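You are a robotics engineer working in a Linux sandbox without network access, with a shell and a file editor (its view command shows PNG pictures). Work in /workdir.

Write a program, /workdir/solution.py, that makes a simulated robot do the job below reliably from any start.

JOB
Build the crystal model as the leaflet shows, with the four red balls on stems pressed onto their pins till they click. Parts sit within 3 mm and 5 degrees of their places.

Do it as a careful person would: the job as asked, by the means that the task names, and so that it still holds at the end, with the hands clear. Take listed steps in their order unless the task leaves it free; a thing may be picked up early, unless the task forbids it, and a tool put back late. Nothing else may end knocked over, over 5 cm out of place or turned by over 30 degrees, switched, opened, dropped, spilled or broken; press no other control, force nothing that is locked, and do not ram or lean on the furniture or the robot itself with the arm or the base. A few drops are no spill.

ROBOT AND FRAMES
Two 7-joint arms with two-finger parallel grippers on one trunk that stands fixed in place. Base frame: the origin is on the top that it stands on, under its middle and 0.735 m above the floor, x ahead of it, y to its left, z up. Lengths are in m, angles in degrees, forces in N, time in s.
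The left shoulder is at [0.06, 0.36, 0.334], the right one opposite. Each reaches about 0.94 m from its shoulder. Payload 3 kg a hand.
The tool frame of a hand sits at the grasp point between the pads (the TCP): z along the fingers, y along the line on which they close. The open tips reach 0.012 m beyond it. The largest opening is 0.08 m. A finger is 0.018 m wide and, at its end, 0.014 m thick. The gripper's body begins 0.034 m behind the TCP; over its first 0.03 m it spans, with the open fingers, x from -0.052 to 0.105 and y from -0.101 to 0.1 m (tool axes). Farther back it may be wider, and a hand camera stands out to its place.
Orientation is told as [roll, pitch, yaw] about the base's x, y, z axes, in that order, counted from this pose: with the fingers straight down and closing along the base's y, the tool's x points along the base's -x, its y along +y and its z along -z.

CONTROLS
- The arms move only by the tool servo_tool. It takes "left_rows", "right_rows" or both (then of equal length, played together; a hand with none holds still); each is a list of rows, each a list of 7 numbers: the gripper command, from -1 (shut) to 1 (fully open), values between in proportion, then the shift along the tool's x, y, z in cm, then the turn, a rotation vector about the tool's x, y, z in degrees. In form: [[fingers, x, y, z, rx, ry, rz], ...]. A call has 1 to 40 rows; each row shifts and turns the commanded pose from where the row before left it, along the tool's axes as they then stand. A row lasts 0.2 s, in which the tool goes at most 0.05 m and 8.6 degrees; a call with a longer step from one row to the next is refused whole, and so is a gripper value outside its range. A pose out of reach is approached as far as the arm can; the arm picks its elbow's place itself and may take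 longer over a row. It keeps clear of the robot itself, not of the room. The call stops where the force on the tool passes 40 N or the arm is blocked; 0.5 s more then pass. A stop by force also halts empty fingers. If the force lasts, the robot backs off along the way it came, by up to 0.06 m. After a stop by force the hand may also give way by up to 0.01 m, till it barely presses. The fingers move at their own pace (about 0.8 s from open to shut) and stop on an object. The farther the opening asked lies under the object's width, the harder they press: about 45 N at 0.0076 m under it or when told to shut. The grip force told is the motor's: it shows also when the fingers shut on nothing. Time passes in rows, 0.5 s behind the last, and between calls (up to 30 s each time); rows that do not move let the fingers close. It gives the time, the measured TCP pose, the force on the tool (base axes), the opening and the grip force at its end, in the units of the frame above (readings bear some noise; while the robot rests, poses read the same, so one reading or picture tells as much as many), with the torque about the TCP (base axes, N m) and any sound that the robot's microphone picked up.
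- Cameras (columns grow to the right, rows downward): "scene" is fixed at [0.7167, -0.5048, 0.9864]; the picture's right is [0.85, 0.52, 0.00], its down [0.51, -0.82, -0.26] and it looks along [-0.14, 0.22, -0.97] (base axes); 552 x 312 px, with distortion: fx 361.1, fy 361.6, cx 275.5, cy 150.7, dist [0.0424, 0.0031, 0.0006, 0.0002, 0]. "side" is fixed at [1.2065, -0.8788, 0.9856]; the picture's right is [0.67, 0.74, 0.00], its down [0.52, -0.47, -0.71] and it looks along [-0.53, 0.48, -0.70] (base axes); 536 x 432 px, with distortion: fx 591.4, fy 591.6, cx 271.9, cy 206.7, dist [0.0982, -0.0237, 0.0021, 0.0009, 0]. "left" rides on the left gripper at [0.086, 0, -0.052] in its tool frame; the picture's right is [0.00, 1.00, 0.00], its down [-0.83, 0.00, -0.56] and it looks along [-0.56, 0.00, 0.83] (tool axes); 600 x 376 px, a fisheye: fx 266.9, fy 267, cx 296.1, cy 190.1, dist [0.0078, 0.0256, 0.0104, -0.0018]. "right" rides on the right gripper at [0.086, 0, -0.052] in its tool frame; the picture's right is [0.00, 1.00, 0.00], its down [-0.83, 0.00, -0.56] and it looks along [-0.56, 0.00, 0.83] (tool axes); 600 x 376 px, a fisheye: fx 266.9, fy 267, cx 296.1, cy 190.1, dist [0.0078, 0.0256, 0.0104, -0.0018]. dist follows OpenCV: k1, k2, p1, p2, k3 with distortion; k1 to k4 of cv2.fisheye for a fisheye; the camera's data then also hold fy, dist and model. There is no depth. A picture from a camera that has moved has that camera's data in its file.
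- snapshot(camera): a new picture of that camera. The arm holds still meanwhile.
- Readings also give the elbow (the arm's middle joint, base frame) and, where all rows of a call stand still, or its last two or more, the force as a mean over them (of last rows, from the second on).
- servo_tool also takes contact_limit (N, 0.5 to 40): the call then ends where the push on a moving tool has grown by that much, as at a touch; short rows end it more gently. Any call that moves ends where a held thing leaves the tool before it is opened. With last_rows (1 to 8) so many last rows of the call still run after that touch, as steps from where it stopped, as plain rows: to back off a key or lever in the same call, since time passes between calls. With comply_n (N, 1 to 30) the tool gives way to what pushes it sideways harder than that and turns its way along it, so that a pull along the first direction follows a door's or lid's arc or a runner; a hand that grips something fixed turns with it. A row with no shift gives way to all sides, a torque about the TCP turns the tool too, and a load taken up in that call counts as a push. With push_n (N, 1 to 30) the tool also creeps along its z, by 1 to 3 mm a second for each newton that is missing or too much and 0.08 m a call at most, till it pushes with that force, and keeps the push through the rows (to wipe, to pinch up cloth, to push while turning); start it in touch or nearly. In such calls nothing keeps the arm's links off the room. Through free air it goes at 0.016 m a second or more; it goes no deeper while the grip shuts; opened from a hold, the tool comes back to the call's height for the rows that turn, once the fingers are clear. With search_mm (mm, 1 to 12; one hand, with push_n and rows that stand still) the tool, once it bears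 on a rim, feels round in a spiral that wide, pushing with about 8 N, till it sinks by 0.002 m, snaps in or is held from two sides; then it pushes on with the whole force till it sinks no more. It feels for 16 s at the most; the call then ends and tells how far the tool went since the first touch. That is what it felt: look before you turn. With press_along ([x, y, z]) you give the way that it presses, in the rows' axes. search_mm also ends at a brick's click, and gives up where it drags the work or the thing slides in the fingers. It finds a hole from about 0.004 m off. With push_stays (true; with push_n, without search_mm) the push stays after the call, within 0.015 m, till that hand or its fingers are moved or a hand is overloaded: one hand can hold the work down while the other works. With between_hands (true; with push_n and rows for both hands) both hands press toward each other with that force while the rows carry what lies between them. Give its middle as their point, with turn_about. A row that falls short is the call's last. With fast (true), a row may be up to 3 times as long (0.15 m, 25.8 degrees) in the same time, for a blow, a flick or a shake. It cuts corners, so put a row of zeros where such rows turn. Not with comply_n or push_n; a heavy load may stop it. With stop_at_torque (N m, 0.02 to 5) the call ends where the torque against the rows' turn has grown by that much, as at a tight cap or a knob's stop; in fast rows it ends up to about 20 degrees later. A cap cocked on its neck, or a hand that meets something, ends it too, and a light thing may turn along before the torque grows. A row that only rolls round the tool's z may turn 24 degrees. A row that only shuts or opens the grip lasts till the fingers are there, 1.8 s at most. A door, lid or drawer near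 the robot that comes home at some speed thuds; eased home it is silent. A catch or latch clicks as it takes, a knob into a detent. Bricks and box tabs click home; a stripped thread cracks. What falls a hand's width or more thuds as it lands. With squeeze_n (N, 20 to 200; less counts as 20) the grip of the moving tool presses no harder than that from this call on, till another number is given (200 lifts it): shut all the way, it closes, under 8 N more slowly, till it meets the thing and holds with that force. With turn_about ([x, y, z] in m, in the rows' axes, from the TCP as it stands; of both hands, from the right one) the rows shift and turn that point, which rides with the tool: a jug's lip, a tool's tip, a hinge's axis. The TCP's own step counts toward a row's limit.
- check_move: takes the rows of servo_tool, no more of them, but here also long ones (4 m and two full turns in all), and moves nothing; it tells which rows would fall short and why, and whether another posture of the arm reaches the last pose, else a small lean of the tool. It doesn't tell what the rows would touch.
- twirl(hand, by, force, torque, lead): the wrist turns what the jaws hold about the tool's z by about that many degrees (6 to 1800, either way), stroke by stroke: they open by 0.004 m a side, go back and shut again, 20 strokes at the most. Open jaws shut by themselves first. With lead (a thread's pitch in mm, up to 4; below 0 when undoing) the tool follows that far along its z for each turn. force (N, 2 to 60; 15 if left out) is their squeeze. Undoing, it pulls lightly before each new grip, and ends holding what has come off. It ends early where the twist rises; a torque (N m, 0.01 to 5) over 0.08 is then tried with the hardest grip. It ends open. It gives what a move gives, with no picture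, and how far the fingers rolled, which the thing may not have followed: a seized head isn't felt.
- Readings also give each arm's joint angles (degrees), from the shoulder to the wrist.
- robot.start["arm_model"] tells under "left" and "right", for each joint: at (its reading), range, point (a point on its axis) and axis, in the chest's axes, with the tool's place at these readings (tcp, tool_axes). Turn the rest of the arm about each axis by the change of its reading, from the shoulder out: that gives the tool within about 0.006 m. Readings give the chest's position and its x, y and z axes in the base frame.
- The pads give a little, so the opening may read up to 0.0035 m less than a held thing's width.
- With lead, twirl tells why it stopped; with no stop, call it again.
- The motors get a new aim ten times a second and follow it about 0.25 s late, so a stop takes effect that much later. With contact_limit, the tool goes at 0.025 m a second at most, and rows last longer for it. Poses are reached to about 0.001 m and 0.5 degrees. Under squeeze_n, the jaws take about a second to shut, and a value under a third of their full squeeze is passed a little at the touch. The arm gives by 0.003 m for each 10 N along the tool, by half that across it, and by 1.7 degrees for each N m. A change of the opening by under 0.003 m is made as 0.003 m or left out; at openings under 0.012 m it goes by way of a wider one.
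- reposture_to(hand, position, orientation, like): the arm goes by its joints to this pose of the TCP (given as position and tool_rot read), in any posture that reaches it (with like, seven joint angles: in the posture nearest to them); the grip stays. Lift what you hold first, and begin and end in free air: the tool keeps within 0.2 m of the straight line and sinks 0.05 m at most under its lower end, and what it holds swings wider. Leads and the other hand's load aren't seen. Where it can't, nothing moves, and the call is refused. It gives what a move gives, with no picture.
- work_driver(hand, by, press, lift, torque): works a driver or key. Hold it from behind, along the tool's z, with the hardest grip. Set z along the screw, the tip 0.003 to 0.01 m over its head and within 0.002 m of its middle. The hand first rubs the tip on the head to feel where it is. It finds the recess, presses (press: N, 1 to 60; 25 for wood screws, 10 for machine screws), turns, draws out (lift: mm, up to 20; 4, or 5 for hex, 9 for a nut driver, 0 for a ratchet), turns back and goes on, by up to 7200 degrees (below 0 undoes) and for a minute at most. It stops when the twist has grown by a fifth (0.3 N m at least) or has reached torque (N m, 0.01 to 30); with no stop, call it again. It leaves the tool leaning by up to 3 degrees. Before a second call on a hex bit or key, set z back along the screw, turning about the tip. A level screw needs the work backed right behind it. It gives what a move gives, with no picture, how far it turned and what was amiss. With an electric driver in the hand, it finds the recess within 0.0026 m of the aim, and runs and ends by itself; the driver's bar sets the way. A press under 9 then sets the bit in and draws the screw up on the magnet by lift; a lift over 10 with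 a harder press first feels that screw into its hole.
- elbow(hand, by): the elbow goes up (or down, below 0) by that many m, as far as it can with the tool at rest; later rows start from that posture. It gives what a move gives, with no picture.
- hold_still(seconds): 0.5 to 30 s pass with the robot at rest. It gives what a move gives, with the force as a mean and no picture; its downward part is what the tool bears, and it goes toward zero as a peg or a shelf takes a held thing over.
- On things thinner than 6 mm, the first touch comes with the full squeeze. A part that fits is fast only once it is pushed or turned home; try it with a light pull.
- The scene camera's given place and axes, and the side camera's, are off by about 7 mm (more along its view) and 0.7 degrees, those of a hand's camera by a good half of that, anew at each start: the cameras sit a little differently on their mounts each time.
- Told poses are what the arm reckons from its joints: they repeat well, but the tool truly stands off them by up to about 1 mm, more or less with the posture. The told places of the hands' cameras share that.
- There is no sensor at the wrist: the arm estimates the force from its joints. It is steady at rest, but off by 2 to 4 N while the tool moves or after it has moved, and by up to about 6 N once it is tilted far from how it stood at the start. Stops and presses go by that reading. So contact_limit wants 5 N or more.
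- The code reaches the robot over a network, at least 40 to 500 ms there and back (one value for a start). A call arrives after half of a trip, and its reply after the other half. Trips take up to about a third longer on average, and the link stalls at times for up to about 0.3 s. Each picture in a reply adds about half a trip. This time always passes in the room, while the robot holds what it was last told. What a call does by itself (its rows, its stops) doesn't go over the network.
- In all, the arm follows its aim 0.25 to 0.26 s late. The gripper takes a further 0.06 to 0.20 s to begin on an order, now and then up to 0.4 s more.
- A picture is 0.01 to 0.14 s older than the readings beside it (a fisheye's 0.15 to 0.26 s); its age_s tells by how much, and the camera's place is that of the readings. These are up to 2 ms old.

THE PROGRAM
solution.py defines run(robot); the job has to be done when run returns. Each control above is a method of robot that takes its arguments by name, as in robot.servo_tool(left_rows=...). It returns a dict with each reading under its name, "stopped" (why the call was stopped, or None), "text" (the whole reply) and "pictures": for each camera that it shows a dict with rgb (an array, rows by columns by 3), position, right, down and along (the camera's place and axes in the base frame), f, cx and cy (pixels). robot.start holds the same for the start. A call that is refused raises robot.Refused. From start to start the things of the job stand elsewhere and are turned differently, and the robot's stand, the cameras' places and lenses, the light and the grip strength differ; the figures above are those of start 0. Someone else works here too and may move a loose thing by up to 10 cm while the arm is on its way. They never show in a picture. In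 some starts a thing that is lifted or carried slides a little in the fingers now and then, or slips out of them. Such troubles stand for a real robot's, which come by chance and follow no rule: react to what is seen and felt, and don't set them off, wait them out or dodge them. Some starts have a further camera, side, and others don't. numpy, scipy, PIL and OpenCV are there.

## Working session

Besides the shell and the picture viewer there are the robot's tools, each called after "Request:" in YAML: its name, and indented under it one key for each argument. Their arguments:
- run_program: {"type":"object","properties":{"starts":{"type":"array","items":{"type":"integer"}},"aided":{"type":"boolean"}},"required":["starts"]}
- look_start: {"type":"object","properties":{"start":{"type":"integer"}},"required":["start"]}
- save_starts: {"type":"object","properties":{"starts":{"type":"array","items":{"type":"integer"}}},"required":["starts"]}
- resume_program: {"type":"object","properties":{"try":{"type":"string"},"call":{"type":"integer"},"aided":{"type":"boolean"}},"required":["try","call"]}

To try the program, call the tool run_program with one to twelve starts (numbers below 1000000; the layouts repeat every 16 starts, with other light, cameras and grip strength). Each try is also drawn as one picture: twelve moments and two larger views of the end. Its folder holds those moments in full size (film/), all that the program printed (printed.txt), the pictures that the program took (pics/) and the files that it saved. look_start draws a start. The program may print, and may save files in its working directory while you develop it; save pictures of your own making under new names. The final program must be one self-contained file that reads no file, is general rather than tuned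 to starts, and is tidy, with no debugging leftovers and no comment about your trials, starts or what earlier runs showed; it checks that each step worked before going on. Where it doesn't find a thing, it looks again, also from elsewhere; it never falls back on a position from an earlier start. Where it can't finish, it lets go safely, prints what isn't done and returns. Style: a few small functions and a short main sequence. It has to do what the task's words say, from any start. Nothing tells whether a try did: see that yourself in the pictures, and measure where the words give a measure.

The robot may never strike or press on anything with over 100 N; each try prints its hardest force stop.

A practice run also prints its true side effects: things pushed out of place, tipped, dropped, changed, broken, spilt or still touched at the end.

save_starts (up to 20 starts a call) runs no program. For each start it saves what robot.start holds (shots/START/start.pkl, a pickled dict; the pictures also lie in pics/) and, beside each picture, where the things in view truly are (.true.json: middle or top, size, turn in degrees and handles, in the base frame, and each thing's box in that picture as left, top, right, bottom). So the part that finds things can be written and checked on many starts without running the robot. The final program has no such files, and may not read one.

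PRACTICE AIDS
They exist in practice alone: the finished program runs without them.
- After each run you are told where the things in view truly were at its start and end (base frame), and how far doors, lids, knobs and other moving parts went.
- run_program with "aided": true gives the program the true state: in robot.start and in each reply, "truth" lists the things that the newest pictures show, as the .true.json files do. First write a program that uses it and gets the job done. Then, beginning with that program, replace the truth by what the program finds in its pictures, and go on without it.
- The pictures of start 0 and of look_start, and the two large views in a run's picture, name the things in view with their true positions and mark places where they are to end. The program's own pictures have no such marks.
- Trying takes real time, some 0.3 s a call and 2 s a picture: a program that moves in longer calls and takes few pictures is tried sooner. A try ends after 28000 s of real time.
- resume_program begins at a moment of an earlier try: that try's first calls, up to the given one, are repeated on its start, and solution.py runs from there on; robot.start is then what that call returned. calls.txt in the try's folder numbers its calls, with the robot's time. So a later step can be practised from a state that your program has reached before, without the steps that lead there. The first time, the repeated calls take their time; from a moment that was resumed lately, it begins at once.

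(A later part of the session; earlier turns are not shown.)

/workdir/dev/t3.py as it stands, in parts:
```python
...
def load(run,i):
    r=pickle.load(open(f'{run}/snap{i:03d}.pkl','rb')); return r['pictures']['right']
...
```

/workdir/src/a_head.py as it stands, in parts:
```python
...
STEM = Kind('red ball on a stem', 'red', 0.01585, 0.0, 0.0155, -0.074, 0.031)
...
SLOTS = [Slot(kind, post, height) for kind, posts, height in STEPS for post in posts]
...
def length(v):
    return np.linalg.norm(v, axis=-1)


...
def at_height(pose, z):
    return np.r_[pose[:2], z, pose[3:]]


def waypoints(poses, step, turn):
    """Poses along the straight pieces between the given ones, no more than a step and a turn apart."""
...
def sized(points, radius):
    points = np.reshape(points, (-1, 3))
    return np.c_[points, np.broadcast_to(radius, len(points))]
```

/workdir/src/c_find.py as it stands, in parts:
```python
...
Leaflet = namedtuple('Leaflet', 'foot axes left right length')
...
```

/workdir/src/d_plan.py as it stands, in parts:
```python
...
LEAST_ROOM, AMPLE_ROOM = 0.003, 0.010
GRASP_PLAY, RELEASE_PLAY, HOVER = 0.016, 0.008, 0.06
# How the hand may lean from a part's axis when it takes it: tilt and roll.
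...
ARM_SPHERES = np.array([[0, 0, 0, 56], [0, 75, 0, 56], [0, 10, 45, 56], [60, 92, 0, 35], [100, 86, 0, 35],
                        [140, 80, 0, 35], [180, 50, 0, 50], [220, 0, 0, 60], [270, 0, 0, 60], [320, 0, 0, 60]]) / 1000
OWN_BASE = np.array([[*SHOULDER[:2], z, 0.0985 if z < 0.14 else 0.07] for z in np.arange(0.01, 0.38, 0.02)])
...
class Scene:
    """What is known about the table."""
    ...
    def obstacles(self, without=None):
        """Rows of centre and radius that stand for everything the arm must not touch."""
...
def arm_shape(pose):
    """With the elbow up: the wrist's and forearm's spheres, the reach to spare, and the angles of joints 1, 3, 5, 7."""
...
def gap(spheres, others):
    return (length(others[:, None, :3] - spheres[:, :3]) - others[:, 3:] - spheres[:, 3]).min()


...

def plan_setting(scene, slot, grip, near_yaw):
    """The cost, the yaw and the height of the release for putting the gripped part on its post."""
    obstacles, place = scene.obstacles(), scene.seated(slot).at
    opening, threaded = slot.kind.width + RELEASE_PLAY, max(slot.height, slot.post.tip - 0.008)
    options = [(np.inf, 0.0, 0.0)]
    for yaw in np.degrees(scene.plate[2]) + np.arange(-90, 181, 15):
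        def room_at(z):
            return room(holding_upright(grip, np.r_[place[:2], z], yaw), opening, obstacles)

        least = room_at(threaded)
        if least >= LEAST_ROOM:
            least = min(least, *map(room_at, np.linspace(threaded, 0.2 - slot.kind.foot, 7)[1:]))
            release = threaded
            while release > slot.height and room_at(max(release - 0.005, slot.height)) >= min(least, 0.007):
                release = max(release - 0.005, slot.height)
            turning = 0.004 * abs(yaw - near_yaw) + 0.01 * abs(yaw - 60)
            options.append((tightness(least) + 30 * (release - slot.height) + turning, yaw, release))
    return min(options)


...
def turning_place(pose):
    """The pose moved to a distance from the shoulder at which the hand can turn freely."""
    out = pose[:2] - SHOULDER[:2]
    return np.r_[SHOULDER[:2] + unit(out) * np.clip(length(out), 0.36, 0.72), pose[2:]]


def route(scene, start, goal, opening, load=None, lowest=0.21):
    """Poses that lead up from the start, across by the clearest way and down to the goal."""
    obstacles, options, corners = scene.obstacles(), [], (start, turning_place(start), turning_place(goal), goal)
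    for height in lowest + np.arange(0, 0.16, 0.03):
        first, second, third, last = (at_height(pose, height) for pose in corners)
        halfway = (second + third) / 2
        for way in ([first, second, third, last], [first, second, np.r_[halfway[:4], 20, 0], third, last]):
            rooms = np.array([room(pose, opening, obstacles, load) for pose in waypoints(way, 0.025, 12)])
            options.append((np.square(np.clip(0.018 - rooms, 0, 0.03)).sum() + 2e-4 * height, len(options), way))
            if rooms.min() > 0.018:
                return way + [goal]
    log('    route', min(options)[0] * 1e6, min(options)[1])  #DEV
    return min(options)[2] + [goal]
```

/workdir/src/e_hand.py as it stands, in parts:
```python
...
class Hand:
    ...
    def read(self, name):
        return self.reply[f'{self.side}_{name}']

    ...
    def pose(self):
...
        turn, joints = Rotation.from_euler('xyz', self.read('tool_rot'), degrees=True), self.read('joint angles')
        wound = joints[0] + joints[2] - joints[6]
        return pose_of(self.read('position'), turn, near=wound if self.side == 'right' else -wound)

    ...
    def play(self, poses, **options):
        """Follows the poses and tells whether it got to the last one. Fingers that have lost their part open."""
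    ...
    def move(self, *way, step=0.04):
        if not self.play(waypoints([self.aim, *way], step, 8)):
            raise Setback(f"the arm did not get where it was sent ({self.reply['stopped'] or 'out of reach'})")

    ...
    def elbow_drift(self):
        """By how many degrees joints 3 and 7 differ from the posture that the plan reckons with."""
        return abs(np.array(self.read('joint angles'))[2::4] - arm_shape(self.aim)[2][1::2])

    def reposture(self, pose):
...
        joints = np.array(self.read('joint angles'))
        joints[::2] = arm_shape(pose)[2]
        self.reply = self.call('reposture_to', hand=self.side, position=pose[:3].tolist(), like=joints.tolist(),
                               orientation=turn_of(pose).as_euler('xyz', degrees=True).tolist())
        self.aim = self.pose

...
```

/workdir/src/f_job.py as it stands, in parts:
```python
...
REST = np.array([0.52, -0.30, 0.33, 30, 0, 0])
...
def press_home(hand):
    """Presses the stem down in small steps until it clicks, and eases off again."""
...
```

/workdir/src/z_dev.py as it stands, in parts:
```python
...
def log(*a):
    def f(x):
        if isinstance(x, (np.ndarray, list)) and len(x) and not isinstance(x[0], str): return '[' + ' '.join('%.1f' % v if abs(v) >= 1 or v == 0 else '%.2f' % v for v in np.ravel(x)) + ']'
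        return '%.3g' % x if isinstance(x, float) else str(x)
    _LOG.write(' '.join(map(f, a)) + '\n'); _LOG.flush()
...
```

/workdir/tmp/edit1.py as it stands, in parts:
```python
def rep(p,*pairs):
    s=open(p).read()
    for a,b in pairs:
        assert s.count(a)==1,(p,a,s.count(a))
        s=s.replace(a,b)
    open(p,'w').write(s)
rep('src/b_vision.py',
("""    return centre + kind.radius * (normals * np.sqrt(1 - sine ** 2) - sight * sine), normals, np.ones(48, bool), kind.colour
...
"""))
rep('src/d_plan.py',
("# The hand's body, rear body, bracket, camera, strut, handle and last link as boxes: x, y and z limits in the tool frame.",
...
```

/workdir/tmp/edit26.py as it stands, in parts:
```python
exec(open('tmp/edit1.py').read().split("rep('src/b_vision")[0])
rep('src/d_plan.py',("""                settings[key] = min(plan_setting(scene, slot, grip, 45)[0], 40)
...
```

```bash
cd /workdir && cat src/e_hand.py src/f_job.py src/z_dev.py
```

```text
# ---------------------------------------------------------------- moving and looking

TOUCH = 9


class Hand:
    """One arm. Rows count from the pose it was last told to take, so that aim is kept track of."""

    def __init__(self, robot, side, helper=None):
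        self.robot, self.side, self.helper, self.reply = robot, side, helper, robot.start
        self.aim, self.mount, self.opening, self.grip, self.heard = self.pose, np.zeros(6), 0.08, None, ''

    def read(self, name):
        return self.reply[f'{self.side}_{name}']

    @property
    def pose(self):
        """The measured pose. Its yaw counts the way that the joints are wound; the left arm's are mirrored."""
        turn, joints = Rotation.from_euler('xyz', self.read('tool_rot'), degrees=True), self.read('joint angles')
        wound = joints[0] + joints[2] - joints[6]
        return pose_of(self.read('position'), turn, near=wound if self.side == 'right' else -wound)

    @property
    def holding(self):
        return self.opening == 0

    @property
    def clicked(self):
        return 'snap' in self.heard or 'click' in self.heard

    def call(self, control, **arguments):
        try:
            reply = getattr(self.robot, control)(**arguments)
        except self.robot.Refused as refusal:
            raise Setback(f'{control} was refused ({refusal})') from None
        self.heard += str(reply.get('heard') or '')
        return reply

    def rows(self, poses):
        fingers = self.opening / 0.04 - 1
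        return [[fingers, *(100 * (b[:3] - a[:3]) @ frame(a)).tolist(),
                 *Rotation.from_matrix(frame(a).T @ frame(b)).as_rotvec(degrees=True).tolist()]
                for a, b in zip(poses, poses[1:])]

    def play(self, poses, **options):
        """Follows the poses and tells whether it got to the last one. Fingers that have lost their part open."""
        rows = self.rows(poses + [poses[-1]] * 2)
        for first in range(0, len(rows), 40):
            self.reply = self.call('servo_tool', **{f'{self.side}_rows': rows[first:first + 40]}, **options)
            if self.reply['stopped']:
                break
        miss = self.pose - poses[-1]
        arrived = not self.reply['stopped'] and length(miss[:3]) < 0.007 and length(miss[3:]) < 3
        self.aim = poses[-1] + miss / 2 if arrived else self.pose
        if not arrived or self.reply.get('heard'): log('    move', poses[-1][:3] * 1000, poses[-1][3:], 'miss', miss[:3] * 1000, miss[3:], str(self.reply['stopped'])[:60], self.reply.get('heard'), self.read('ft_force'), self.read('joint angles'))  #DEV
        if self.holding and self.read('finger_gap') < 0.6 * self.grip.kind.width:
            self.set_fingers(self.grip.kind.width + RELEASE_PLAY)
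            raise Setback(f'the {self.grip.kind.name} is not in the fingers')
        return arrived

    def move(self, *way, step=0.04):
        if not self.play(waypoints([self.aim, *way], step, 8)):
            raise Setback(f"the arm did not get where it was sent ({self.reply['stopped'] or 'out of reach'})")

    def feel(self, goal):
        """Goes slowly to the goal, or until it touches something."""
        self.play(waypoints([self.aim, goal], 0.005, 2), contact_limit=TOUCH)

    def push_down(self, depth):
        """Lowers the aim by that much, whether or not the hand can follow."""
        goal = at_height(self.aim, self.aim[2] - depth)
        self.play(waypoints([self.aim, goal], 0.001, 1))
        if not self.reply['stopped']:
            self.aim = goal

    def reaches(self, *way):
        reply = self.call('check_move', **{f'{self.side}_rows': self.rows(waypoints([self.aim, *way], 0.2, 45))})
        if f'{self.side} hand would fall short' in reply: log('    short:', reply[f'{self.side} hand would fall short'][:150])  #DEV
        return f'{self.side} hand would fall short' not in reply

    def set_fingers(self, opening):
        self.opening = opening
        self.play([self.aim] * 2)

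    def finger_spheres(self):
        side, pose = self.read('finger_gap') / 2, self.pose
        finger = ((0.01, 0.004), (0.012, -0.008), (0.02, -0.025))
        local = [(0, sign * (side + out), z) for sign in (-1, 1) for out, z in finger]
        return sized(pose[:3] + np.array(local) @ frame(pose).T, 0.012)

    def elbow_drift(self):
        """By how many degrees joints 3 and 7 differ from the posture that the plan reckons with."""
        return abs(np.array(self.read('joint angles'))[2::4] - arm_shape(self.aim)[2][1::2])

    def reposture(self, pose):
        """Goes to the pose by the joints, in the posture that the plan reckons with. The way must be free."""
        joints = np.array(self.read('joint angles'))
        joints[::2] = arm_shape(pose)[2]
        self.reply = self.call('reposture_to', hand=self.side, position=pose[:3].tolist(), like=joints.tolist(),
                               orientation=turn_of(pose).as_euler('xyz', degrees=True).tolist())
        self.aim = self.pose

    def raise_elbow(self):
        """Brings the elbow back to straight above the arm's line. The hand must be in free air."""
        for _ in range(3):
            if self.elbow_drift().max() < 4:
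                return
            before = self.elbow_drift(), self.reply['t']  #DEV
            try:
                self.reposture(self.aim)
            except Setback:
                log('    ! reposture refused')  #DEV
                self.reply = self.call('elbow', hand=self.side, by=0.3)
            log('    elbow', before[0], self.elbow_drift(), self.reply['t'] - before[1])  #DEV

    def look(self):
        return View(self.call('snapshot', camera=self.side)['pictures'][self.side], self.mount)


# ---------------------------------------------------------------- surveying

REST = np.array([0.52, -0.30, 0.33, 30, 0, 0])
LOOKOUTS = np.array([(0.34, -0.27, 0.27, 0, 34, 0), (0.60, -0.27, 0.25, 0, 0, 0), (0.62, -0.25, 0.30, 90, 0, 0),
                     (0.47, -0.25, 0.30, 90, 0, 0), (0.34, -0.25, 0.28, 90, 34, 0), (0.55, -0.23, 0.30, 90, 34, 0),
                     (0.72, -0.23, 0.28, 90, 34, 0), (0.76, -0.27, 0.26, 180, 30, 0), (0.55, -0.27, 0.26, 180, 0, 0),
                     (0.38, -0.27, 0.25, 180, 0, 0)])
SHOWING = np.array([0.50, -0.15, 0.42, -90, 50, 0])
HELPER_LOOKOUTS = np.array([(0.52, -0.025, 0.50, -100, -45, 0), (0.46, -0.03, 0.50, -70, -45, 0),
                            (0.40, -0.07, 0.50, -40, -45, 0)])
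HELPER_REST = np.array([0.42, 0.30, 0.50, -20, 0, 0])


def persist(step, attempts):
    """Calls the step with the number of the attempt until it meets no setback and no fit that breaks down."""
    for attempt in range(attempts):
        try:
            return step(attempt)
        except (Setback, ValueError) as setback:
            reason = str(setback)
            print(f'Setback: {reason}.')
            log('  ! setback:', type(setback).__name__, reason)  #DEV
    raise Setback(reason)


def withdraw(hand):
    """Straight up, and over to where the hand is clear of everything."""
    above = at_height(hand.aim, max(hand.aim[2], REST[2]))
    if not hand.play(waypoints([hand.aim, above, turning_place(above), REST], 0.04, 8)):
        if hand.aim[2] < REST[2] - 0.02:
            raise Setback('the hand could not be lifted clear')
        log('  ! rest by joints')  #DEV
        hand.reposture(REST)
    if not hand.holding:
        hand.opening = 0.08
    hand.raise_elbow()


def look_around(hand, attempt):
    """Pictures of the whole work area. Each further attempt takes them from slightly different places."""
    hand.helper.move(at_height(hand.helper.aim, HELPER_REST[2]), HELPER_REST)
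    withdraw(hand)
    shift = np.r_[0.015 * np.cos(2.4 * attempt), 0.015 * np.sin(2.4 * attempt), 0.025, 0, 0, 0] * (attempt > 0)
    views = []
    for pose in LOOKOUTS:
        hand.move(pose + shift)
        views.append(hand.look())
    withdraw(hand)
    return views


def first_survey(hand, attempt):
    views = look_around(hand, attempt)
    hand.mount = calibrate(views)
    for view in views:
        view.seat(hand.mount)
    plate = find_plate(views)
    leaflet = find_leaflet(views, plate)
    parts = find_parts(views, leaflet, [])
    if len(parts) < len(SLOTS) and attempt < 2:
        raise Setback('some parts are not in sight')
    return Scene(plate, leaflet, parts, np.array([(*part.at[:2], PEG_TOP) for part in parts]))


def is_filled(hand, scene, slot, views):
    """Whether the clearest pictures show a part in the slot. A stem must have clicked, too."""
    part = scene.seated(slot)
    shares = sorted(fit_part(part, [view], 0.001, 1e-4, (4, 2), cover=scene.part_spheres(part))[1] for view in views)
    log('    filled', np.mean(shares[-3:]))  #DEV
    return np.mean(shares[-3:]) > 0.5 and (slot.kind is not STEM or hand.clicked)


def survey_again(hand, scene, slot, attempt):
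    """Finds the plate and the loose parts anew, and whether the slot has got its part after all."""
    views = look_around(hand, attempt)
    scene.plate = find_plate(views)
    if not hand.holding and is_filled(hand, scene, slot, views):
        scene.built.append(slot)
    scene.loose = find_parts(views, scene.leaflet, [scene.seated(done) for done in scene.built])
    log('  ! survey', len(scene.built), len(scene.loose), hand.holding)  #DEV


# ---------------------------------------------------------------- taking a part

def approach(hand, scene, slot, parts):
    """Brings the open hand over one of the parts that it can take. Gives that part and the pose to take it in."""
    for part, pose in itertools.islice(plan_grasps(scene, slot, parts), 12):
        hand.opening = slot.kind.width + GRASP_PLAY
        *across, above, _ = route(scene, hand.aim, pose, hand.opening)
        hand.move(*across)
        hand.raise_elbow()
        way = [above, at_height(pose, pose[2] + HOVER)]
        if hand.reaches(*way, pose) and hand.play(waypoints([hand.aim, *way], 0.04, 8)):
            log('    drift', hand.elbow_drift())  #DEV
            if hand.elbow_drift()[1] < 10:
                return part, pose
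    raise Setback(f'no {slot.kind.name} is where the hand can take it')


def measure_grip(hand):
    """Finds how the part sits between the fingers. Gives the picture that shows it."""
    view, pose = hand.look(), hand.pose
    part = find_held(view, hand.grip.in_room(pose), frame(pose))
    found = part.in_tool(pose); log('    grip', found.at * 1000, 'axis', np.degrees(np.cross(hand.grip.axis, found.axis)), 'share', SHARE, 'gap', hand.read('finger_gap') * 1000); draw(view, 'grip', part_outline(part, view.eye))  #DEV
    hand.grip = part.in_tool(pose)
    return view


def measure_lean(hand, scene):
    """Shows a long part to the other hand's camera if the own one sees it only end on."""
    if hand.grip.kind not in LONG_KINDS or unit(CAMERA_SEAT - hand.grip.at) @ hand.grip.axis < 0.93:
        return
    hand.move(*route(scene, hand.aim, SHOWING, hand.grip.kind.width, hand.grip, lowest=0.3))
    views = []
    for pose in HELPER_LOOKOUTS:
        hand.helper.move(pose)
        views.append(hand.helper.look())
    hand.helper.move(HELPER_REST)
    part, share = find_lean(views, hand.grip.in_room(hand.pose), hand.finger_spheres())
    found = part.in_tool(hand.pose); log('  ! side', found.at * 1000, 'axis', np.degrees(np.cross(hand.grip.axis, found.axis)), 'share', share); [draw(view, 'side', part_outline(part, view.eye)) for view in views]  #DEV
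    import pickle; pickle.dump(([v.picture for v in views], hand.pose, hand.grip.kind.name, hand.grip.at, hand.grip.axis, hand.finger_spheres()), open('side%03d.pkl' % len(_SHOTS), 'wb'))  #DEV
    if share > 0.5:
        hand.grip.axis = part.in_tool(hand.pose).axis
    withdraw(hand)


def pick(hand, scene, slot, parts):
    """Takes one of the parts, which are of the slot's kind, and lifts it."""
    planned, pose = approach(hand, scene, slot, parts)
    scene.tried_grasps.append(pose)
    view = hand.look()
    part, share = fit_nearby(lambda shift: fit_part(planned.displaced(shift, 0), [view], LEVEL_SHIFT, 1e-4, (8, 4, 2)))
    log('    hover', (part.at - planned.at) * 1000, 'share', share, 'q', hand.read('joint angles')); draw(view, 'hover', part_outline(part, view.eye))  #DEV
    if share < 0.35 or length(part.at - planned.at) > 0.008:
        raise Setback(f'the {slot.kind.name} is no longer where it was')
    pose = pose + np.r_[part.at - planned.at, 0, 0, 0]
    hand.move(at_height(pose, pose[2] + 0.035))
    hand.feel(pose)
    if hand.pose[2] > pose[2] + 0.003:
        raise Setback(f'the hand touched something on its way to the {slot.kind.name}')
    hand.grip, hand.heard = part.in_tool(hand.pose), ''
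    hand.set_fingers(0)
    if abs(hand.read('finger_gap') + 0.001 - slot.kind.width) > 0.003:
        hand.set_fingers(slot.kind.width + GRASP_PLAY)
        raise Setback(f'the fingers did not close on the {slot.kind.name}')
    log('    shut', hand.grip.at * 1000, hand.read('ft_force'))  #DEV
    hand.grip.at[1], scene.loose = 0, scene.loose_but(planned)
    hand.move(at_height(hand.aim, hand.aim[2] + 0.025), step=0.005)
    hand.move(at_height(hand.aim, hand.aim[2] + 0.035))
    measure_grip(hand)
    if part.axis[2] < 0.99:
        measure_lean(hand, scene)


def let_go(hand):
    hand.set_fingers(hand.grip.kind.width + RELEASE_PLAY)
    hand.move(at_height(hand.aim, 0.21))


def put_down(hand, scene):
    """Sets the held part down on a free spot of a tray."""
    pose = plan_parking(scene, hand.grip)
    hand.move(*route(scene, hand.aim, at_height(pose, pose[2] + 0.025), hand.grip.kind.width, hand.grip))
    hand.feel(at_height(pose, pose[2] - 0.001))
    if hand.pose[2] > pose[2] + 0.004:
        raise Setback(f'something is in the way of putting the {hand.grip.kind.name} down')
    let_go(hand)
    part = hand.grip.in_room(pose)
    scene.loose.append(replace(part, axis=UP) if part.axis[2] > 0.999 else part)


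def fetch(hand, scene, slot):
    """Takes a part for the slot, after setting aside what keeps the hand from it."""
    for other in in_the_way(scene, slot):
        log('  ! aside', other.kind.name, other.at * 1000)  #DEV
        pick(hand, scene, next(its for its in SLOTS if its.kind is other.kind), [other])
        put_down(hand, scene)
    pick(hand, scene, slot, scene.loose_for(slot))


# ---------------------------------------------------------------- putting a part on

# Where to aim beside the post, along and across the hand, in each round of tries.
ROUNDS = 0.0015 * np.array([[(0, 0), (-1, 0)], [(0, 0), (1, 0)], [(0, 1), (0, -1)], [(-2, 0), (2, 0)]])


def over_post(hand, scene, slot, yaw, height, nudge=(0, 0)):
    """The pose that holds the part upright over its post, its origin at the height."""
    return holding_upright(hand.grip, on_plate((*scene.seated(slot).at[:2], np.radians(yaw)), *nudge, height), yaw)


def line_up(hand, scene, slot, yaw, height, nudge=(0, 0)):
    """Moves the part over its post until a picture of both part and plate shows it there."""
    for _ in range(4):
        view = measure_grip(hand)
        cover = np.vstack([scene.part_spheres(), hand.finger_spheres(), hand.grip.in_room(hand.pose).spheres()])
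        plate, share = fit_nearby(lambda shift: fit_plate(scene.plate + shift, [view], (5, 3, 2), cover=cover))
        log('    plate', (plate - scene.plate)[:2] * 1000, np.degrees(plate - scene.plate)[2], 'share', share); draw(view, 'plate', unhidden(plate_outline(plate, view.eye), view.eye, cover), True)  #DEV
        if share < 0.3:
            raise Setback('the base plate is no longer where it was')
        scene.plate = plate
        goal = over_post(hand, scene, slot, yaw, height, nudge)
        miss = goal - hand.pose
        log('    miss', miss[:3] * 1000, miss[3:])  #DEV
        if room(goal, slot.kind.width, scene.obstacles()) < 0:
            raise Setback(f'the {slot.kind.name} has turned too far in the fingers')
        hand.move(goal, step=0.01)
        if length(miss[:2]) < 0.004 and length(miss[3:]) < 2:
            return


def carry(hand, scene, slot):
    """Brings the part to just over its post. Gives the hand's yaw there and the height for letting go."""
    cost, yaw, release = plan_setting(scene, slot, hand.grip, hand.aim[3])
    log('  setting', cost, yaw, release)  #DEV
    if not np.isfinite(cost):
        put_down(hand, scene)
        raise Setback(f'the {slot.kind.name} has to be gripped another way')
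    above = 0.19 - slot.kind.foot
    hand.move(*route(scene, hand.aim, over_post(hand, scene, slot, yaw, above), slot.kind.width, hand.grip))
    if slot.kind is STEM:
        line_up(hand, scene, slot, yaw, above)
        hand.feel(over_post(hand, scene, slot, yaw, entry_height(slot)))
    return yaw, release


def press_home(hand):
    """Presses the stem down in small steps until it clicks, and eases off again."""
    start, rest = hand.aim, hand.read('ft_force')[2]
    for _ in range(8):
        if hand.clicked or hand.read('ft_force')[2] - rest > 25:
            break
        hand.push_down(0.002)
        log('    press', hand.aim[2] * 1000, hand.pose[2] * 1000, hand.read('ft_force'), hand.reply.get('heard'))  #DEV
    hand.push_down(hand.aim[2] - start[2] + 0.001)
    return hand.clicked


def lower_on(hand, scene, slot, yaw, release, nudge):
    """One try at getting the part onto its post. Tells whether it went on; if not, the hand comes back up."""
    line_up(hand, scene, slot, yaw, entry_height(slot), nudge)
    start, goal = hand.aim, over_post(hand, scene, slot, yaw, release + 0.001, nudge)
    if room(goal, slot.kind.width, scene.obstacles()) < 0:
        log('  ! no room')  #DEV
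        return False
    hand.feel(goal)
    log('    down to', hand.grip.in_room(hand.pose).at[2] * 1000, 'of', release * 1000, hand.read('ft_force'))  #DEV
    if hand.pose[2] < goal[2] + 0.0035 and (slot.kind is not STEM or press_home(hand)):
        return True
    hand.move(at_height(hand.aim, start[2]), step=0.01)
    return False


def place(hand, scene, slot):
    """Puts the held part on its post, lets go and checks that it has come to rest in its slot."""
    for count, nudges in enumerate(ROUNDS):
        if count % 2:
            measure_lean(hand, scene)
        yaw, release = carry(hand, scene, slot)
        if any(lower_on(hand, scene, slot, yaw, release, nudge) for nudge in nudges):
            break
    else:
        raise Setback(f'the {slot.kind.name} did not go on its post')
    let_go(hand)
    if not is_filled(hand, scene, slot, [hand.look()]):
        raise Setback(f'the {slot.kind.name} is not seen in its place')
    scene.built.append(slot)


# ---------------------------------------------------------------- the job

def fill(hand, scene, slot, attempt):
    """Gets a part into the slot. After a setback it looks at everything again, and every other time grips anew."""
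    if attempt:
        if hand.holding and (attempt % 2 == 0 or hand.grip.kind is not slot.kind):
            put_down(hand, scene)
        survey_again(hand, scene, slot, attempt)
    if slot not in scene.built:
        if not hand.holding:
            fetch(hand, scene, slot)
        place(hand, scene, slot)


def clear_away(hand, scene):
    if hand.holding:
        put_down(hand, scene)
    withdraw(hand)


def run(robot):
    hand, scene = Hand(robot, 'right', helper=Hand(robot, 'left')), None
    try:
        scene = persist(partial(first_survey, hand), 4)
        import pickle; pickle.dump((scene.plate, tuple(scene.leaflet), [(p.kind.name, p.at) for p in scene.loose]), open('scene.pkl', 'wb'))  #DEV
        for slot in SLOTS:
            log('==', len(scene.built), slot.kind.name, slot.post, 't', hand.reply['t'])  #DEV
            persist(partial(fill, hand, scene, slot), 8)
    except Setback as setback:
        missing = SLOTS[len(scene.built):] if scene else SLOTS
        print(f'Not done, since {setback}. Still to go on:', ', '.join(slot.kind.name for slot in missing))
    try:
        persist(lambda attempt: clear_away(hand, scene), 3)
    except Setback as setback:
        print(f'The hand is not clear, since {setback}.')
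    robot.snapshot(camera='scene'); finish()  #DEV


import time as _time
_LOG, _SHOTS, _T0 = open('log.txt', 'w'), [], _time.time()
def log(*a):
    def f(x):
        if isinstance(x, (np.ndarray, list)) and len(x) and not isinstance(x[0], str): return '[' + ' '.join('%.1f' % v if abs(v) >= 1 or v == 0 else '%.2f' % v for v in np.ravel(x)) + ']'
        return '%.3g' % x if isinstance(x, float) else str(x)
    _LOG.write(' '.join(map(f, a)) + '\n'); _LOG.flush()
def draw(view, tag, outline, again=False):
    if not (again and _SHOTS):
        _SHOTS.append(cv2.resize(view.picture['rgb'][..., ::-1], None, fx=2, fy=2, interpolation=cv2.INTER_CUBIC)); log('      #%d' % len(_SHOTS), tag)
        if len(_SHOTS) > 1: _SHOTS[-2] = None
    im = _SHOTS[-1]
    for pts, _, seen, _ in outline:
        for p in view.pixel(pts)[seen]: cv2.circle(im, tuple(np.round((p * 2 + 0.5) * 8).astype(int).tolist()), 8, (255, 0, 255), -1, cv2.LINE_AA, 3)
    cv2.imwrite('o%03d.jpg' % len(_SHOTS), im)
def finish():
    log('real time', _time.time() - _T0, 'cpu', _time.process_time()); print('\n' * 25)
```

```bash
cd /workdir && ls; ls dev; ls -d */ | head -50; cat dev/anom.py; cat dev/slip_test.py; cat dev/t26.py; cat dev/t27.py; cat dev/build.py
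```

```text
dev
old
pics
runs
shots
solution.py
src
start0
tmp
anom.py
build.py
cam0.py
common.py
drop_test.py
drops.py
e1.py
e2.py
e3.py
e4.py
e5.py
h5.py
lib.py
lowgrip.py
m1.py
m2.py
m3.py
mont.py
park_test.py
shifts.py
slip_test.py
t1.py
t10.py
t11.py
t12.py
t13.py
t14.py
t15.py
t16.py
t17.py
t2.py
t20.py
t21.py
t22.py
t23.py
t24.py
t25.py
t26.py
t27.py
t2b.py
t3.py
t4.py
t5.py
t6.py
t7.py
t8.py
t9.py
dev/
old/
pics/
runs/
shots/
src/
start0/
tmp/
import sys,glob,re
for d in sorted(glob.glob(f'/workdir/runs/{sys.argv[1]}_start*')):
    if len(sys.argv)>2 and d.split('start')[-1] not in sys.argv[2:]: continue
    L=[l.rstrip() for l in open(d+'/log.txt')]
    print('=====',d.split('/')[-1],'slots',sum(l.startswith('==') for l in L),L[-1][:40],'|',' '.join(open(d+'/printed.txt').read().split())[-150:] if 'Not done' in open(d+'/printed.txt').read() or 'Trace' in open(d+'/printed.txt').read() else '')
    head='';plan='';last=None;num='';miss=0
    for l in L:
        flag=False
        if '#' in l: num=l.split()[0]; continue
        if l.startswith('=='): head=' '.join(l.split()[1:3])+' t='+l.split()[-1]; continue
        f=[float(x) for x in re.findall(r'-?\d+\.?\d*(?:e-?\d+)?',l)]
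        t=l.split()[0]
        if t=='plan': plan=l[:l.index('cost')][6:]; last=None
        if t=='hover' and (max(map(abs,f[:2]))>2.5 or f[3]<0.45): flag=True; l=l[:l.index(' q ')]
        if t=='grip':
            if (last and max(abs(a-b) for a,b in zip(last,f[:3]))>2.6) or max(map(abs,f[3:6]))>2 or f[6]<0.42: flag=True
            last=f[:3]
        if t=='shut': last=f[:3]
        if t=='down' and f[0]>f[1]+4.5: flag=True; l=l[:l.index('[')]
        if t=='move' and not ('None None' in l and 80<f[2]<110) and 'None snap' not in l and 'None thud' not in l and 'force on the tool changed' not in l: flag=True; l=re.sub(r'miss.*?\] \[.*?\]','',l)
        if t=='drift' and f[1]>6: flag=True
        if t=='filled' and 0.4<f[0]<0.55: flag=True
        if t=='plate' and 'share' in l and f[-1]<0.45: flag=True
        if t in('short:','!'): flag=True
        if flag:
            if head: print(head,plan); head=''
            print('  ',num,l.strip().replace('(right hand): ','')[:150])


_run, _call = run, Hand.call
_S = dict(plan={}, slot=-1, rows=0)
def _fill(hand, scene, slot, attempt, _f=fill):
    _S['slot'] = SLOTS.index(slot)
    if _S['slot'] > _S['last']: raise RuntimeError('enough')
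    return _f(hand, scene, slot, attempt)
fill = _fill
def _dropping(self, control, **a):
    rows = a.get('right_rows')
    if control == 'servo_tool' and rows:
        if not self.holding: _S['rows'] = 0
        elif _S['slot'] in _S['thread'] and 'contact_limit' in a:
            _S['thread'].remove(_S['slot']); _S['plan'][_S['slot']] = _S['rows'] + len(rows) - 5
        if self.holding and _S['slot'] in _S['plan']:
            k = max(_S['plan'][_S['slot']] - _S['rows'], 0); _S['rows'] += len(rows)
            if k < len(rows):
                del _S['plan'][_S['slot']]
                wide = (self.grip.kind.width + 0.008) / 0.04 - 1
                a['right_rows'] = (rows[:k] + [[wide, *r[1:]] for r in rows[k:k + 3]])[:40]
                _call(self, control, **a)
                r = _call(self, control, right_rows=[[-1, 0, 0, 0, 0, 0, 0]] * 3)
                r['stopped'] = 'test drop'; log('  ! DROP', _S['slot'], np.array(r['right_position']) * 1000)
                return r
    return _call(self, control, **a)
Hand.call = _dropping
def run(robot):
    rnd = np.random.default_rng(int(robot.start['pictures']['right']['rgb'].sum()))
    _S['last'] = 13; _S['thread'] = [0, 2]
    _S['plan'] = {int(rnd.integers(6, 10)): int(rnd.integers(8, 26)), int(rnd.integers(10, 14)): int(rnd.integers(8, 26))}
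    if rnd.random() < 0.3: _S['plan'][5] = int(rnd.integers(8, 26))
    log('drops', str(_S['plan']))
    try: _run(robot)
    except RuntimeError: finish()
exec(open('/workdir/dev/lib.py').read())
K={k.name:k for k in(GREEN,RED,BLUE,STEM,TUBE)}
rows=[]
for f in sorted(glob.glob('/workdir/runs/021_start114/side*.pkl')):
    P,pose,name,at,axis,cover=pickle.load(open(f,'rb'))
    V=[View(p,np.zeros(6)) for p in P]; g=Part(K[name],at,axis).in_room(pose)
    part,share=find_lean(V,g,cover); fo=part.in_tool(pose)
    print(f,np.round(at*1000,1),np.round(fo.at*1000,1),'tilt guess',holding_upright(Part(K[name],at,axis),np.zeros(3),0)[4:],'found',holding_upright(fo,np.zeros(3),0)[4:],share)
    rows.append(np.hstack([crop(v,unhidden(part_outline(part,v.eye),v.eye,cover),part.middle(),70,3,None) for v in V]))
cv2.imwrite('m.png',np.vstack(rows))
exec(open('/workdir/dev/lib.py').read())
import multiprocessing as mp
K={k.name:k for k in(GREEN,RED,BLUE,STEM,TUBE)}
def tl(p): return np.round(holding_upright(p,np.zeros(3),0)[4:],1)
def one(f):
    try: P,pose,name,at,axis,cover=pickle.load(open(f,'rb'))
    except Exception as e: return f+' unreadable'
    if len(P)!=3 or len(pose)!=6: return f+' old'
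    V=[View(p,np.zeros(6)) for p in P]; g0=Part(K[name],at,axis); g=g0.in_room(pose)
    part,share=find_lean(V,g,cover)
    out=f'{f.split("/")[3]} {f[-7:-4]} {name[:5]} guess {tl(g0)} old {tl(part.in_tool(pose))} {share:.2f}'
    fits=[fit_part(part,[v],0.004,0.1,(4,3,2),cover=cover) for v in V]
    N=[unit(np.cross(p.axis,v.eye-p.middle())) for v,(p,s) in zip(V,fits)]
    for extra in ([],[frame(pose)[:,1]]):
        if extra and name.startswith('red'): continue
        u,s,vt=np.linalg.svd(N+extra); a=vt[2]*np.sign(vt[2]@g.axis)
        out+=f' | new {tl(Part(g.kind,g.at,a).in_tool(pose))} res {np.degrees(s[2]):.1f} cond {s[1]:.2f}'
    out+=' sh '+str(np.round([s for p,s in fits],2))+' angles '+str(np.round([np.degrees(np.arccos(abs(n@frame(pose)[:,1]))) for n in N]))
    return out
if __name__=='__main__':
    with mp.Pool() as p:
        for r in p.imap(one,sorted(glob.glob('/workdir/runs/01[4-9]*/side*.pkl')+glob.glob('/workdir/runs/02*/side*.pkl'))): print(r,flush=True)
import glob,sys,re
final=len(sys.argv)>1 and sys.argv[1]=='final'
s=''.join(open(f).read() for f in sorted(glob.glob('/workdir/src/*.py')) if not(final and 'z_dev' in f))
if final: s=''.join(l for l in s.splitlines(True) if '#DEV' not in l).rstrip()+'\n'
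open('/workdir/solution.py','w').write(s); compile(s,'solution.py','exec'); print(len(s.splitlines()),'lines')
```

```bash
cd /workdir && cat dev/lib.py; cat dev/shifts.py; grep -n -A14 '^== 17' runs/021_start114/log.txt | cut -c1-220; python3 - <<'E'
import pickle,glob
s=pickle.load(open(glob.glob('/workdir/shots/*/start.pkl')[0],'rb'))
print(s['arm_model']['right'])
E
nproc
```

```text
import pickle,sys,time,os,glob,json
os.chdir('/workdir/tmp')
exec(''.join(open(f).read() for f in sorted(glob.glob('/workdir/src/*.py'))))
_LOG=sys.stdout
np.set_printoptions(suppress=True,linewidth=200)
def pic(f):
    j=json.load(open(f[:-4]+'.json')); j={k:(np.array(v) if isinstance(v,list) else v) for k,v in j.items()}
    j['rgb']=cv2.imread(f)[...,::-1].copy(); return j
def pics(run): return [pic(f) for f in sorted(glob.glob(f'/workdir/runs/{run}/pics/*_right.png'),key=lambda f:int(f.split('/')[-1].split('_')[0]))][1:]
def calibrated(run):
    P=pics(run); f=f'cal_{run}.pkl'
    if not os.path.exists(f): pickle.dump(calibrate([View(p,np.zeros(6)) for p in P[:10]]),open(f,'wb'))
    m=pickle.load(open(f,'rb')); return [View(p,m) for p in P],m
def crop(view,outline,centre,half,scale,name):
    c=np.round(view.pixel(centre)).astype(int); x0,y0=max(c[0]-half,0),max(c[1]-half,0)
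    im=cv2.resize(view.picture['rgb'][y0:y0+2*half,x0:x0+2*half,::-1],None,fx=scale,fy=scale,interpolation=cv2.INTER_CUBIC)
    for pts,_,seen,_ in outline:
        for p in view.pixel(pts)[seen]: cv2.circle(im,tuple(np.round(((p-[x0,y0]+0.5)*scale-0.5)*8).astype(int).tolist()),8,(255,0,255),-1,cv2.LINE_AA,3)
    if name: cv2.imwrite(name,im)
    return im
import re,glob,sys,numpy as np
for f in sorted(glob.glob('/workdir/runs/01[4-9]*/log.txt')+glob.glob('/workdir/runs/0[2-9]*/log.txt')):
    plan=slot=drift=None
    for l in open(f):
        if l.startswith('=='): slot=l.split()[1]
        if l.startswith('  plan'): plan=l.strip()
        if l.startswith('    drift'): drift=l.strip()
        m=re.match(r'    plate \[(.*?)\] (\S+)',l)
        if m:
            d=np.array(m[1].split(),float)
            if np.linalg.norm(d)>1.3 or abs(float(m[2]))>0.5: print(f.split('/')[3],slot,d,m[2],plan[:110],drift)
475:== 17 green ball Post(x=-0.055, y=-0.055, tip=0.17) t 1.08e+03
476-  plan green ball [932.3 -268.6 27.0] [171.0 42.0 0.0] short 3.01 cost 17.1 room 3.82 
477-    elbow [14.1 7.2] [1.7 0.22] 1.3
478-    drift [8.1 5.9]
479-    hover [-0.98 -0.52 -0.01] share 0.734 q [0.0 69.9 8.1 56.5 -50.6 17.7 -127.0]
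480-      #79 hover
481-    shut [0.83 1.9 3.0] [0.70 -0.10 1.0]
482-    grip [1.1 1.1 3.1] axis [-0.12 -0.51 -0.11] share 0.75 gap 39.6
483-      #80 grip
484-  setting 0.803 120 0.151
485-    grip [1.7 1.2 2.7] axis [-0.33 -0.31 -0.30] share 0.875 gap 39.6
486-      #81 grip
487-    plate [2.5 -2.3] -1.14 share 0.918
488-    miss [1.8 -1.7 -12.6] [-0.23 0.22 -0.60]
489-    move [495.2 -294.0 152.8] [119.7 42.8 -0.75] miss [0.08 -0.04 35.2] [-0.26 0.09 -0.05] stopped in row 4 (right hand): the force on the tool changed None [0.30 0.40 -1.8] [15.9 -2.6 3.8 148.9 -65.6 47.1 -46.9]
{'at': [-14.18, -24.99, -0.26, 140.92, -0.14, 64.06, -14.41], 'range': [[-164.0, 164.0], [-99.0, 99.0], [-164.0, 164.0], [6.0, 174.0], [-164.0, 164.0], [-33.0, 179.0], [-209.0, 119.0]], 'point': [[0.06, -0.36, 0.0], [0.06, -0.36, 0.0], [-0.0694, -0.3273, 0.2864], [0.003, -0.346, 0.3213], [0.3724, -0.4408, 0.2276], [0.3724, -0.4408, 0.2276], [0.4577, -0.4626, 0.1206]], 'axis': [[0.0, 0.0, 1.0], [0.245, 0.9695, 0.0], [-0.4096, 0.1035, 0.9064], [0.249, 0.9685, 0.0019], [0.8712, -0.2231, -0.4372], [0.2479, 0.9688, -0.0003], [0.0001, -0.0003, -1.0]], 'slides': [False, False, False, False, False, False, False], 'tcp': [0.4577, -0.4627, 0.0206], 'tool_axes': [[-1.0, -0.001, -0.0001], [-0.001, 1.0, -0.0003], [0.0001, -0.0003, -1.0]]}
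2
```

```bash
cd /workdir && cat > dev/t28.py <<'E'
exec(open('/workdir/dev/lib.py').read())
import re
M=pickle.load(open(glob.glob('/workdir/shots/*/start.pkl')[0],'rb'))['arm_model']['right']
def fk(q):
    P=np.array(M['point']+[M['tcp']],float); A=np.array(M['axis'],float)
    for i in range(7):
        R=Rotation.from_rotvec(A[i]*np.radians(q[i]-M['at'][i])).as_matrix()
        P[i+1:]=P[i]+(P[i+1:]-P[i])@R.T; A[i+1:]=A[i+1:]@R.T
    return P+[0,0,0.334],A
def actual(q):
    P,A=fk(q); wrist=P[5]; fore=A[4]; hinge=A[5]; link=np.cross(A[6],hinge); 
    link*=np.sign(link@(P[6]-P[5]))
    return sized(wrist+ARM_SPHERES[:,:3]@[-fore,hinge,link],ARM_SPHERES[:,3]),P
out=[]
for f in sorted(glob.glob('/workdir/runs/01[4-9]*/log.txt')+glob.glob('/workdir/runs/0[2-9]*/log.txt')):
    try: plate,leaf,_=pickle.load(open(f.replace('log.txt','scene.pkl'),'rb'))
    except Exception: continue
    for l in open(f):
        n=[float(x) for x in re.findall(r'-?\d+\.?\d*(?:e-?\d+)?',l)]
        if l.startswith('=='): slot=int(n[0])
        if l.startswith('  plan'): pose=np.r_[np.array(n[:3])/1000,n[3:6]]
        if l.startswith('    drift'): drift=n
        if l.startswith('    hover'):
            q=n[4:11]; sc=Scene(plate,Leaflet(*leaf),[],np.zeros((0,3)),SLOTS[:slot]); ob=sc.obstacles()[len(OWN_BASE):]
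            act,P=actual(q); hov=arm_shape(at_height(pose,pose[2]+HOVER))[0]; low=arm_shape(pose)[0]
            out.append((gap(low+act-hov,ob)*1000,gap(low,ob)*1000,*drift,length((act-hov)[:,:3]).max()*1000,f.split('/')[3],slot,np.round(pose,2)))
out.sort(key=lambda r:r[0])
print(len(out))
for r in out[:25]: print('actual %.1f plan %.1f drift %.1f %.1f dev %.1f'%r[:5],*r[5:])
D=np.array([r[:5] for r in out])
print(np.percentile(D[:,2:],[50,90,99,100],axis=0))
for k in (1,1.5,2): print(k,(D[:,1]<k*D[:,2:4].max(1)).sum(),(D[:,1]<k*D[:,3]).sum())
E
python3 dev/t28.py
```

```text
997
actual -9.7 plan -9.5 drift 5.8 8.1 dev 26.9 014_start47 18 [  0.96  -0.35   0.03 180.9   42.     0.  ]
actual -3.6 plan 5.6 drift 8.1 5.9 dev 22.9 021_start114 17 [  0.93  -0.27   0.03 171.    42.     0.  ]
actual -3.0 plan 1.8 drift 8.0 5.0 dev 23.2 015_start66 17 [  0.93  -0.27   0.03 171.1   42.     0.  ]
actual -1.3 plan 2.1 drift 7.8 5.8 dev 21.4 014_start50 17 [  0.93  -0.26   0.03 171.2   42.     0.  ]
actual -0.5 plan 1.5 drift 5.7 3.8 dev 17.7 014_start46 17 [  0.92  -0.22   0.03 174.    30.     0.  ]
actual 0.1 plan -2.6 drift 1.8 0.2 dev 11.9 014_start52 17 [  0.92  -0.27   0.03 156.    30.     0.  ]
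actual 0.5 plan 1.7 drift 5.6 3.5 dev 17.1 020_start123 17 [  0.92  -0.22   0.03 173.9   30.     0.  ]
actual 0.9 plan 3.0 drift 5.8 3.8 dev 18.4 020_start115 17 [  0.92  -0.2    0.03 175.4   30.     0.  ]
actual 0.9 plan 0.4 drift 2.6 2.3 dev 12.8 015_start59 17 [  0.92  -0.22   0.03 173.9   30.     0.  ]
actual 1.0 plan 6.7 drift 7.7 8.6 dev 26.5 014_start46 18 [  0.95  -0.29   0.03 184.4   42.     0.  ]
actual 1.1 plan 3.0 drift 5.2 4.0 dev 17.4 020_start115 17 [  0.92  -0.2    0.03 175.4   30.     0.  ]
actual 1.4 plan 6.0 drift 3.3 1.8 dev 8.3 014_start57 17 [  0.93  -0.31   0.03 153.4   39.     0.  ]
actual 1.7 plan 3.2 drift 4.1 1.8 dev 14.8 014_start51 17 [  0.92  -0.2    0.03 175.3   30.     0.  ]
actual 2.0 plan 5.2 drift 2.8 0.1 dev 8.4 020_start121 17 [  0.93  -0.31   0.03 153.3   39.    -0.  ]
actual 2.5 plan -9.7 drift 0.3 0.2 dev 18.5 015_start63 18 [  0.96  -0.34   0.03 181.    42.     0.  ]
actual 3.8 plan 5.5 drift 2.4 0.3 dev 6.9 015_start85 17 [  0.94  -0.31   0.03 153.    39.     0.  ]
actual 4.0 plan 5.1 drift 2.7 1.2 dev 7.1 014_start53 17 [  0.94  -0.31   0.03 153.    39.     0.  ]
actual 5.0 plan 6.9 drift 4.0 1.3 dev 10.3 015_start69 17 [  0.94  -0.31   0.03 153.1   39.     0.  ]
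actual 5.2 plan 4.8 drift 1.3 1.0 dev 13.3 014_start55 18 [  0.94  -0.23   0.03 188.5   35.     0.  ]
actual 5.5 plan 2.6 drift 0.5 0.4 dev 3.1 014_start57 14 [  0.71  -0.25   0.02 -35.5   -0.     0.  ]
actual 5.7 plan 3.5 drift 1.8 1.4 dev 4.4 014_start48 14 [ 0.68 -0.17  0.02 61.7  -0.    0.  ]
actual 5.9 plan 3.5 drift 0.5 0.5 dev 2.7 015_start58 14 [  0.7   -0.23   0.02 161.7   -0.     0.  ]
actual 6.3 plan 2.6 drift 0.4 0.5 dev 4.0 020_start121 14 [  0.71  -0.25   0.02 -35.7   -0.     0.  ]
actual 6.4 plan 4.3 drift 0.3 0.4 dev 2.6 019_start110 0 [  0.69  -0.23   0.02 102.    -0.     0.  ]
actual 6.4 plan 7.6 drift 1.0 0.7 dev 2.9 015_start58 3 [ 0.7  -0.37  0.03 43.9  -0.    0.  ]
[[ 1.7         0.72        3.31777171]
 [ 3.9         1.7         9.2246689 ]
 [ 9.312       4.         18.58593755]
 [52.9         8.6        52.44205765]]
1 14 13
1.5 14 13
2 26 14
```

```bash
cd /workdir && cp -r src old/src4 && cat > tmp/edit20.py <<'E'
exec(open('tmp/edit1.py').read().split("rep('src/b_vision")[0])
rep('src/d_plan.py',
("""def plan_setting(scene, slot, grip, near_yaw):""",
'''def threaded_height(slot):
    """The height of a part's origin from which it can be left to slide down its post."""
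    return max(slot.height, slot.post.tip - 0.008)


def plan_setting(scene, slot, grip, near_yaw):'''),
("slot.kind.width + RELEASE_PLAY, max(slot.height, slot.post.tip - 0.008)","slot.kind.width + RELEASE_PLAY, threaded_height(slot)"))
rep('src/f_job.py',
("""    if hand.pose[2] < goal[2] + 0.0035 and (slot.kind is not STEM or press_home(hand)):
""","""    threaded = hand.pose[2] - goal[2] < threaded_height(slot) - release + 0.0035
    if threaded and (slot.kind is not STEM or press_home(hand)):
"""),
("""    above = at_height(hand.aim, max(hand.aim[2], REST[2]))
    if not hand.play(waypoints([hand.aim, above, turning_place(above), REST], 0.04, 8)):
""","""    above = at_height(hand.aim, max(hand.aim[2], CLEAR_HEIGHT))
    higher = at_height(turning_place(above), max(above[2], REST[2]))
    if not hand.play(waypoints([hand.aim, above, higher, REST], 0.04, 8)):
"""),
("hand.move(at_height(hand.aim, 0.21))","hand.move(at_height(hand.aim, CLEAR_HEIGHT))"),
("""            if hand.elbow_drift()[1] < 10:
                return part, pose
""","""            if hand.elbow_drift()[1] < 10:
                if 4 < hand.elbow_drift().max() < 12:
                    hand.reposture(hand.aim)
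                    log('    redrift', hand.elbow_drift(), (hand.pose - way[1])[:3] * 1000)  #DEV
                return part, pose
"""),
("hand.read('ft_force'))  #DEV\n    hand.grip.at[1]","hand.read('ft_force'), 'drift', hand.elbow_drift())  #DEV\n    hand.grip.at[1]"),
("SHOWING = np.array([0.50, -0.15, 0.42, -90, 50, 0])","SHOWING = np.array([0.50, -0.15, 0.42, -65, 50, 0])"))
rep('src/d_plan.py',
("GRASP_PLAY, RELEASE_PLAY, HOVER = 0.016, 0.008, 0.06","GRASP_PLAY, RELEASE_PLAY, HOVER, CLEAR_HEIGHT = 0.016, 0.008, 0.06, 0.21"),
("load=None, lowest=0.21):","load=None, lowest=CLEAR_HEIGHT):"))
E
python3 tmp/edit20.py && python3 dev/build.py && cat dev/t24.py | head -60; cat runs/020_start114/log.txt | grep -n -B3 -A25 'not in the fingers' | cut -c1-200 | head -70
```

```text
1422 lines
src=open('/workdir/dev/t22.py').read().split("if __name__")[0].replace("    standing=list(sc.loose); out=[]","    return sc,part,SLOTS[n]\n    standing=list(sc.loose); out=[]")
exec(src)
def rescue(seed):
    sc,part,slot=one(seed); n=SLOTS.index(slot); t=time.time(); out=[part.kind.name[:5],np.round(part.middle()[:2]*1000)]
    while any(p.kind is slot.kind for p in sc.loose):
        sc.loose.remove(next(p for p in sc.loose if p.kind is slot.kind)); sc.built.append(slot); n+=1; slot=SLOTS[n]
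    sc.loose.append(part)
    def take(slot,parts):
        p,pose=next(plan_grasps(sc,slot,parts)); sc.loose=sc.loose_but(p); return p.in_tool(pose)
    def park(g):
        pose=plan_parking(sc,g); p=g.in_room(pose); sc.loose.append(replace(p,axis=UP) if p.axis[2]>0.999 else p); out.append(('up' if p.axis[2]>0.999 else 'laid',*np.round(p.at[:2]*1000).tolist()))
    try:
        for k in range(4):
            for o in in_the_way(sc,slot):
                out.append('aside '+o.kind.name[:3]); park(take(next(s for s in SLOTS if s.kind is o.kind),[o]))
            g=take(slot,sc.loose_for(slot))
            if np.isfinite(plan_setting(sc,slot,g,45)[0]): out.append('SET'); break
            park(g)
        sc.built.append(slot)
        for slot in SLOTS[n+1:]:
            g=take(slot,sc.loose_for(slot))
            if not np.isfinite(plan_setting(sc,slot,g,45)[0]): out.append('later inf %d'%SLOTS.index(slot))
            sc.built.append(slot)
    except StopIteration: out.append('NONE at %d'%SLOTS.index(slot))
    except Setback as e: out.append(str(e))
    return ' '.join(map(str,out))+' t=%.0f'%(time.time()-t)
if __name__=='__main__':
    with mp.Pool() as p:
        for r in p.imap(rescue,[11,27,34,37,19]+list(range(40,90))): print(r,flush=True)
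123-      #17 hover
124-    shut [0.23 0.57 -0.09] [0.40 2.0 0.0]
125-    move [277.4 -311.9 140.7] [42.4 30.1 0.08] miss [-0.49 0.11 0.18] [-0.00 0.01 0.01] stopped in row 3 (right hand): the held thing left the tool; None [1.8 0.60 -1.4] [11.5 -17.8 9.5 169.0 -9.7
126:  ! setback: Setback the blue ball is not in the fingers
127-    elbow [68.6 36.2] [27.0 6.2] 4.1
128-    elbow [27.0 6.2] [1.1 0.61] 1.8
129-plate [550.0 -241.6] -0.251 0.822
130-    filled 0.298
131-   green ball [860.3 -267.7 26.6] [-0.01 0.01 1.00]
132-   green ball [859.2 -339.8 26.9] [-0.00 0.01 1.00]
133-   green ball [932.8 -268.7 26.0] [-0.01 0.01 1.00]
134-   green ball [931.6 -340.8 26.4] [-0.01 0.01 1.00]
135-   red ball on a stem [274.8 -226.0 82.1] [0.0 0.0 1.0]
136-   red ball on a stem [216.3 -250.6 81.8] [0.0 0.0 1.0]
137-   red ball on a stem [333.2 -201.3 82.0] [0.0 0.0 1.0]
138-   red ball on a stem [157.8 -275.4 81.6] [0.0 0.0 1.0]
139-     red 1.26 0.153
140-   red ball [789.0 -194.7 21.0] [0.00 0.00 1.00]
141-   blue ball [247.9 -255.4 25.5] [0.44 -0.85 0.31]
142-   tube [188.0 -350.0 80.0] [1.8] 0.616
143-   tube [233.0 -331.0 80.0] [2.0] 0.863
144-   tube [323.0 -293.0 80.0] [2.5] 0.878
145-   tube [368.0 -274.0 80.0] [3.2] 0.861
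146-   tube [474.0 -62.0 80.0] [0.93] 0.233
147-  ! survey 5 14 False
148-  ! setback: Setback no blue ball is where the hand can take it
149-    elbow [68.7 38.4] [27.3 6.3] 4.1
150-    elbow [27.3 6.3] [0.90 0.53] 1.8
151-plate [550.0 -241.4] -0.245 0.817
```

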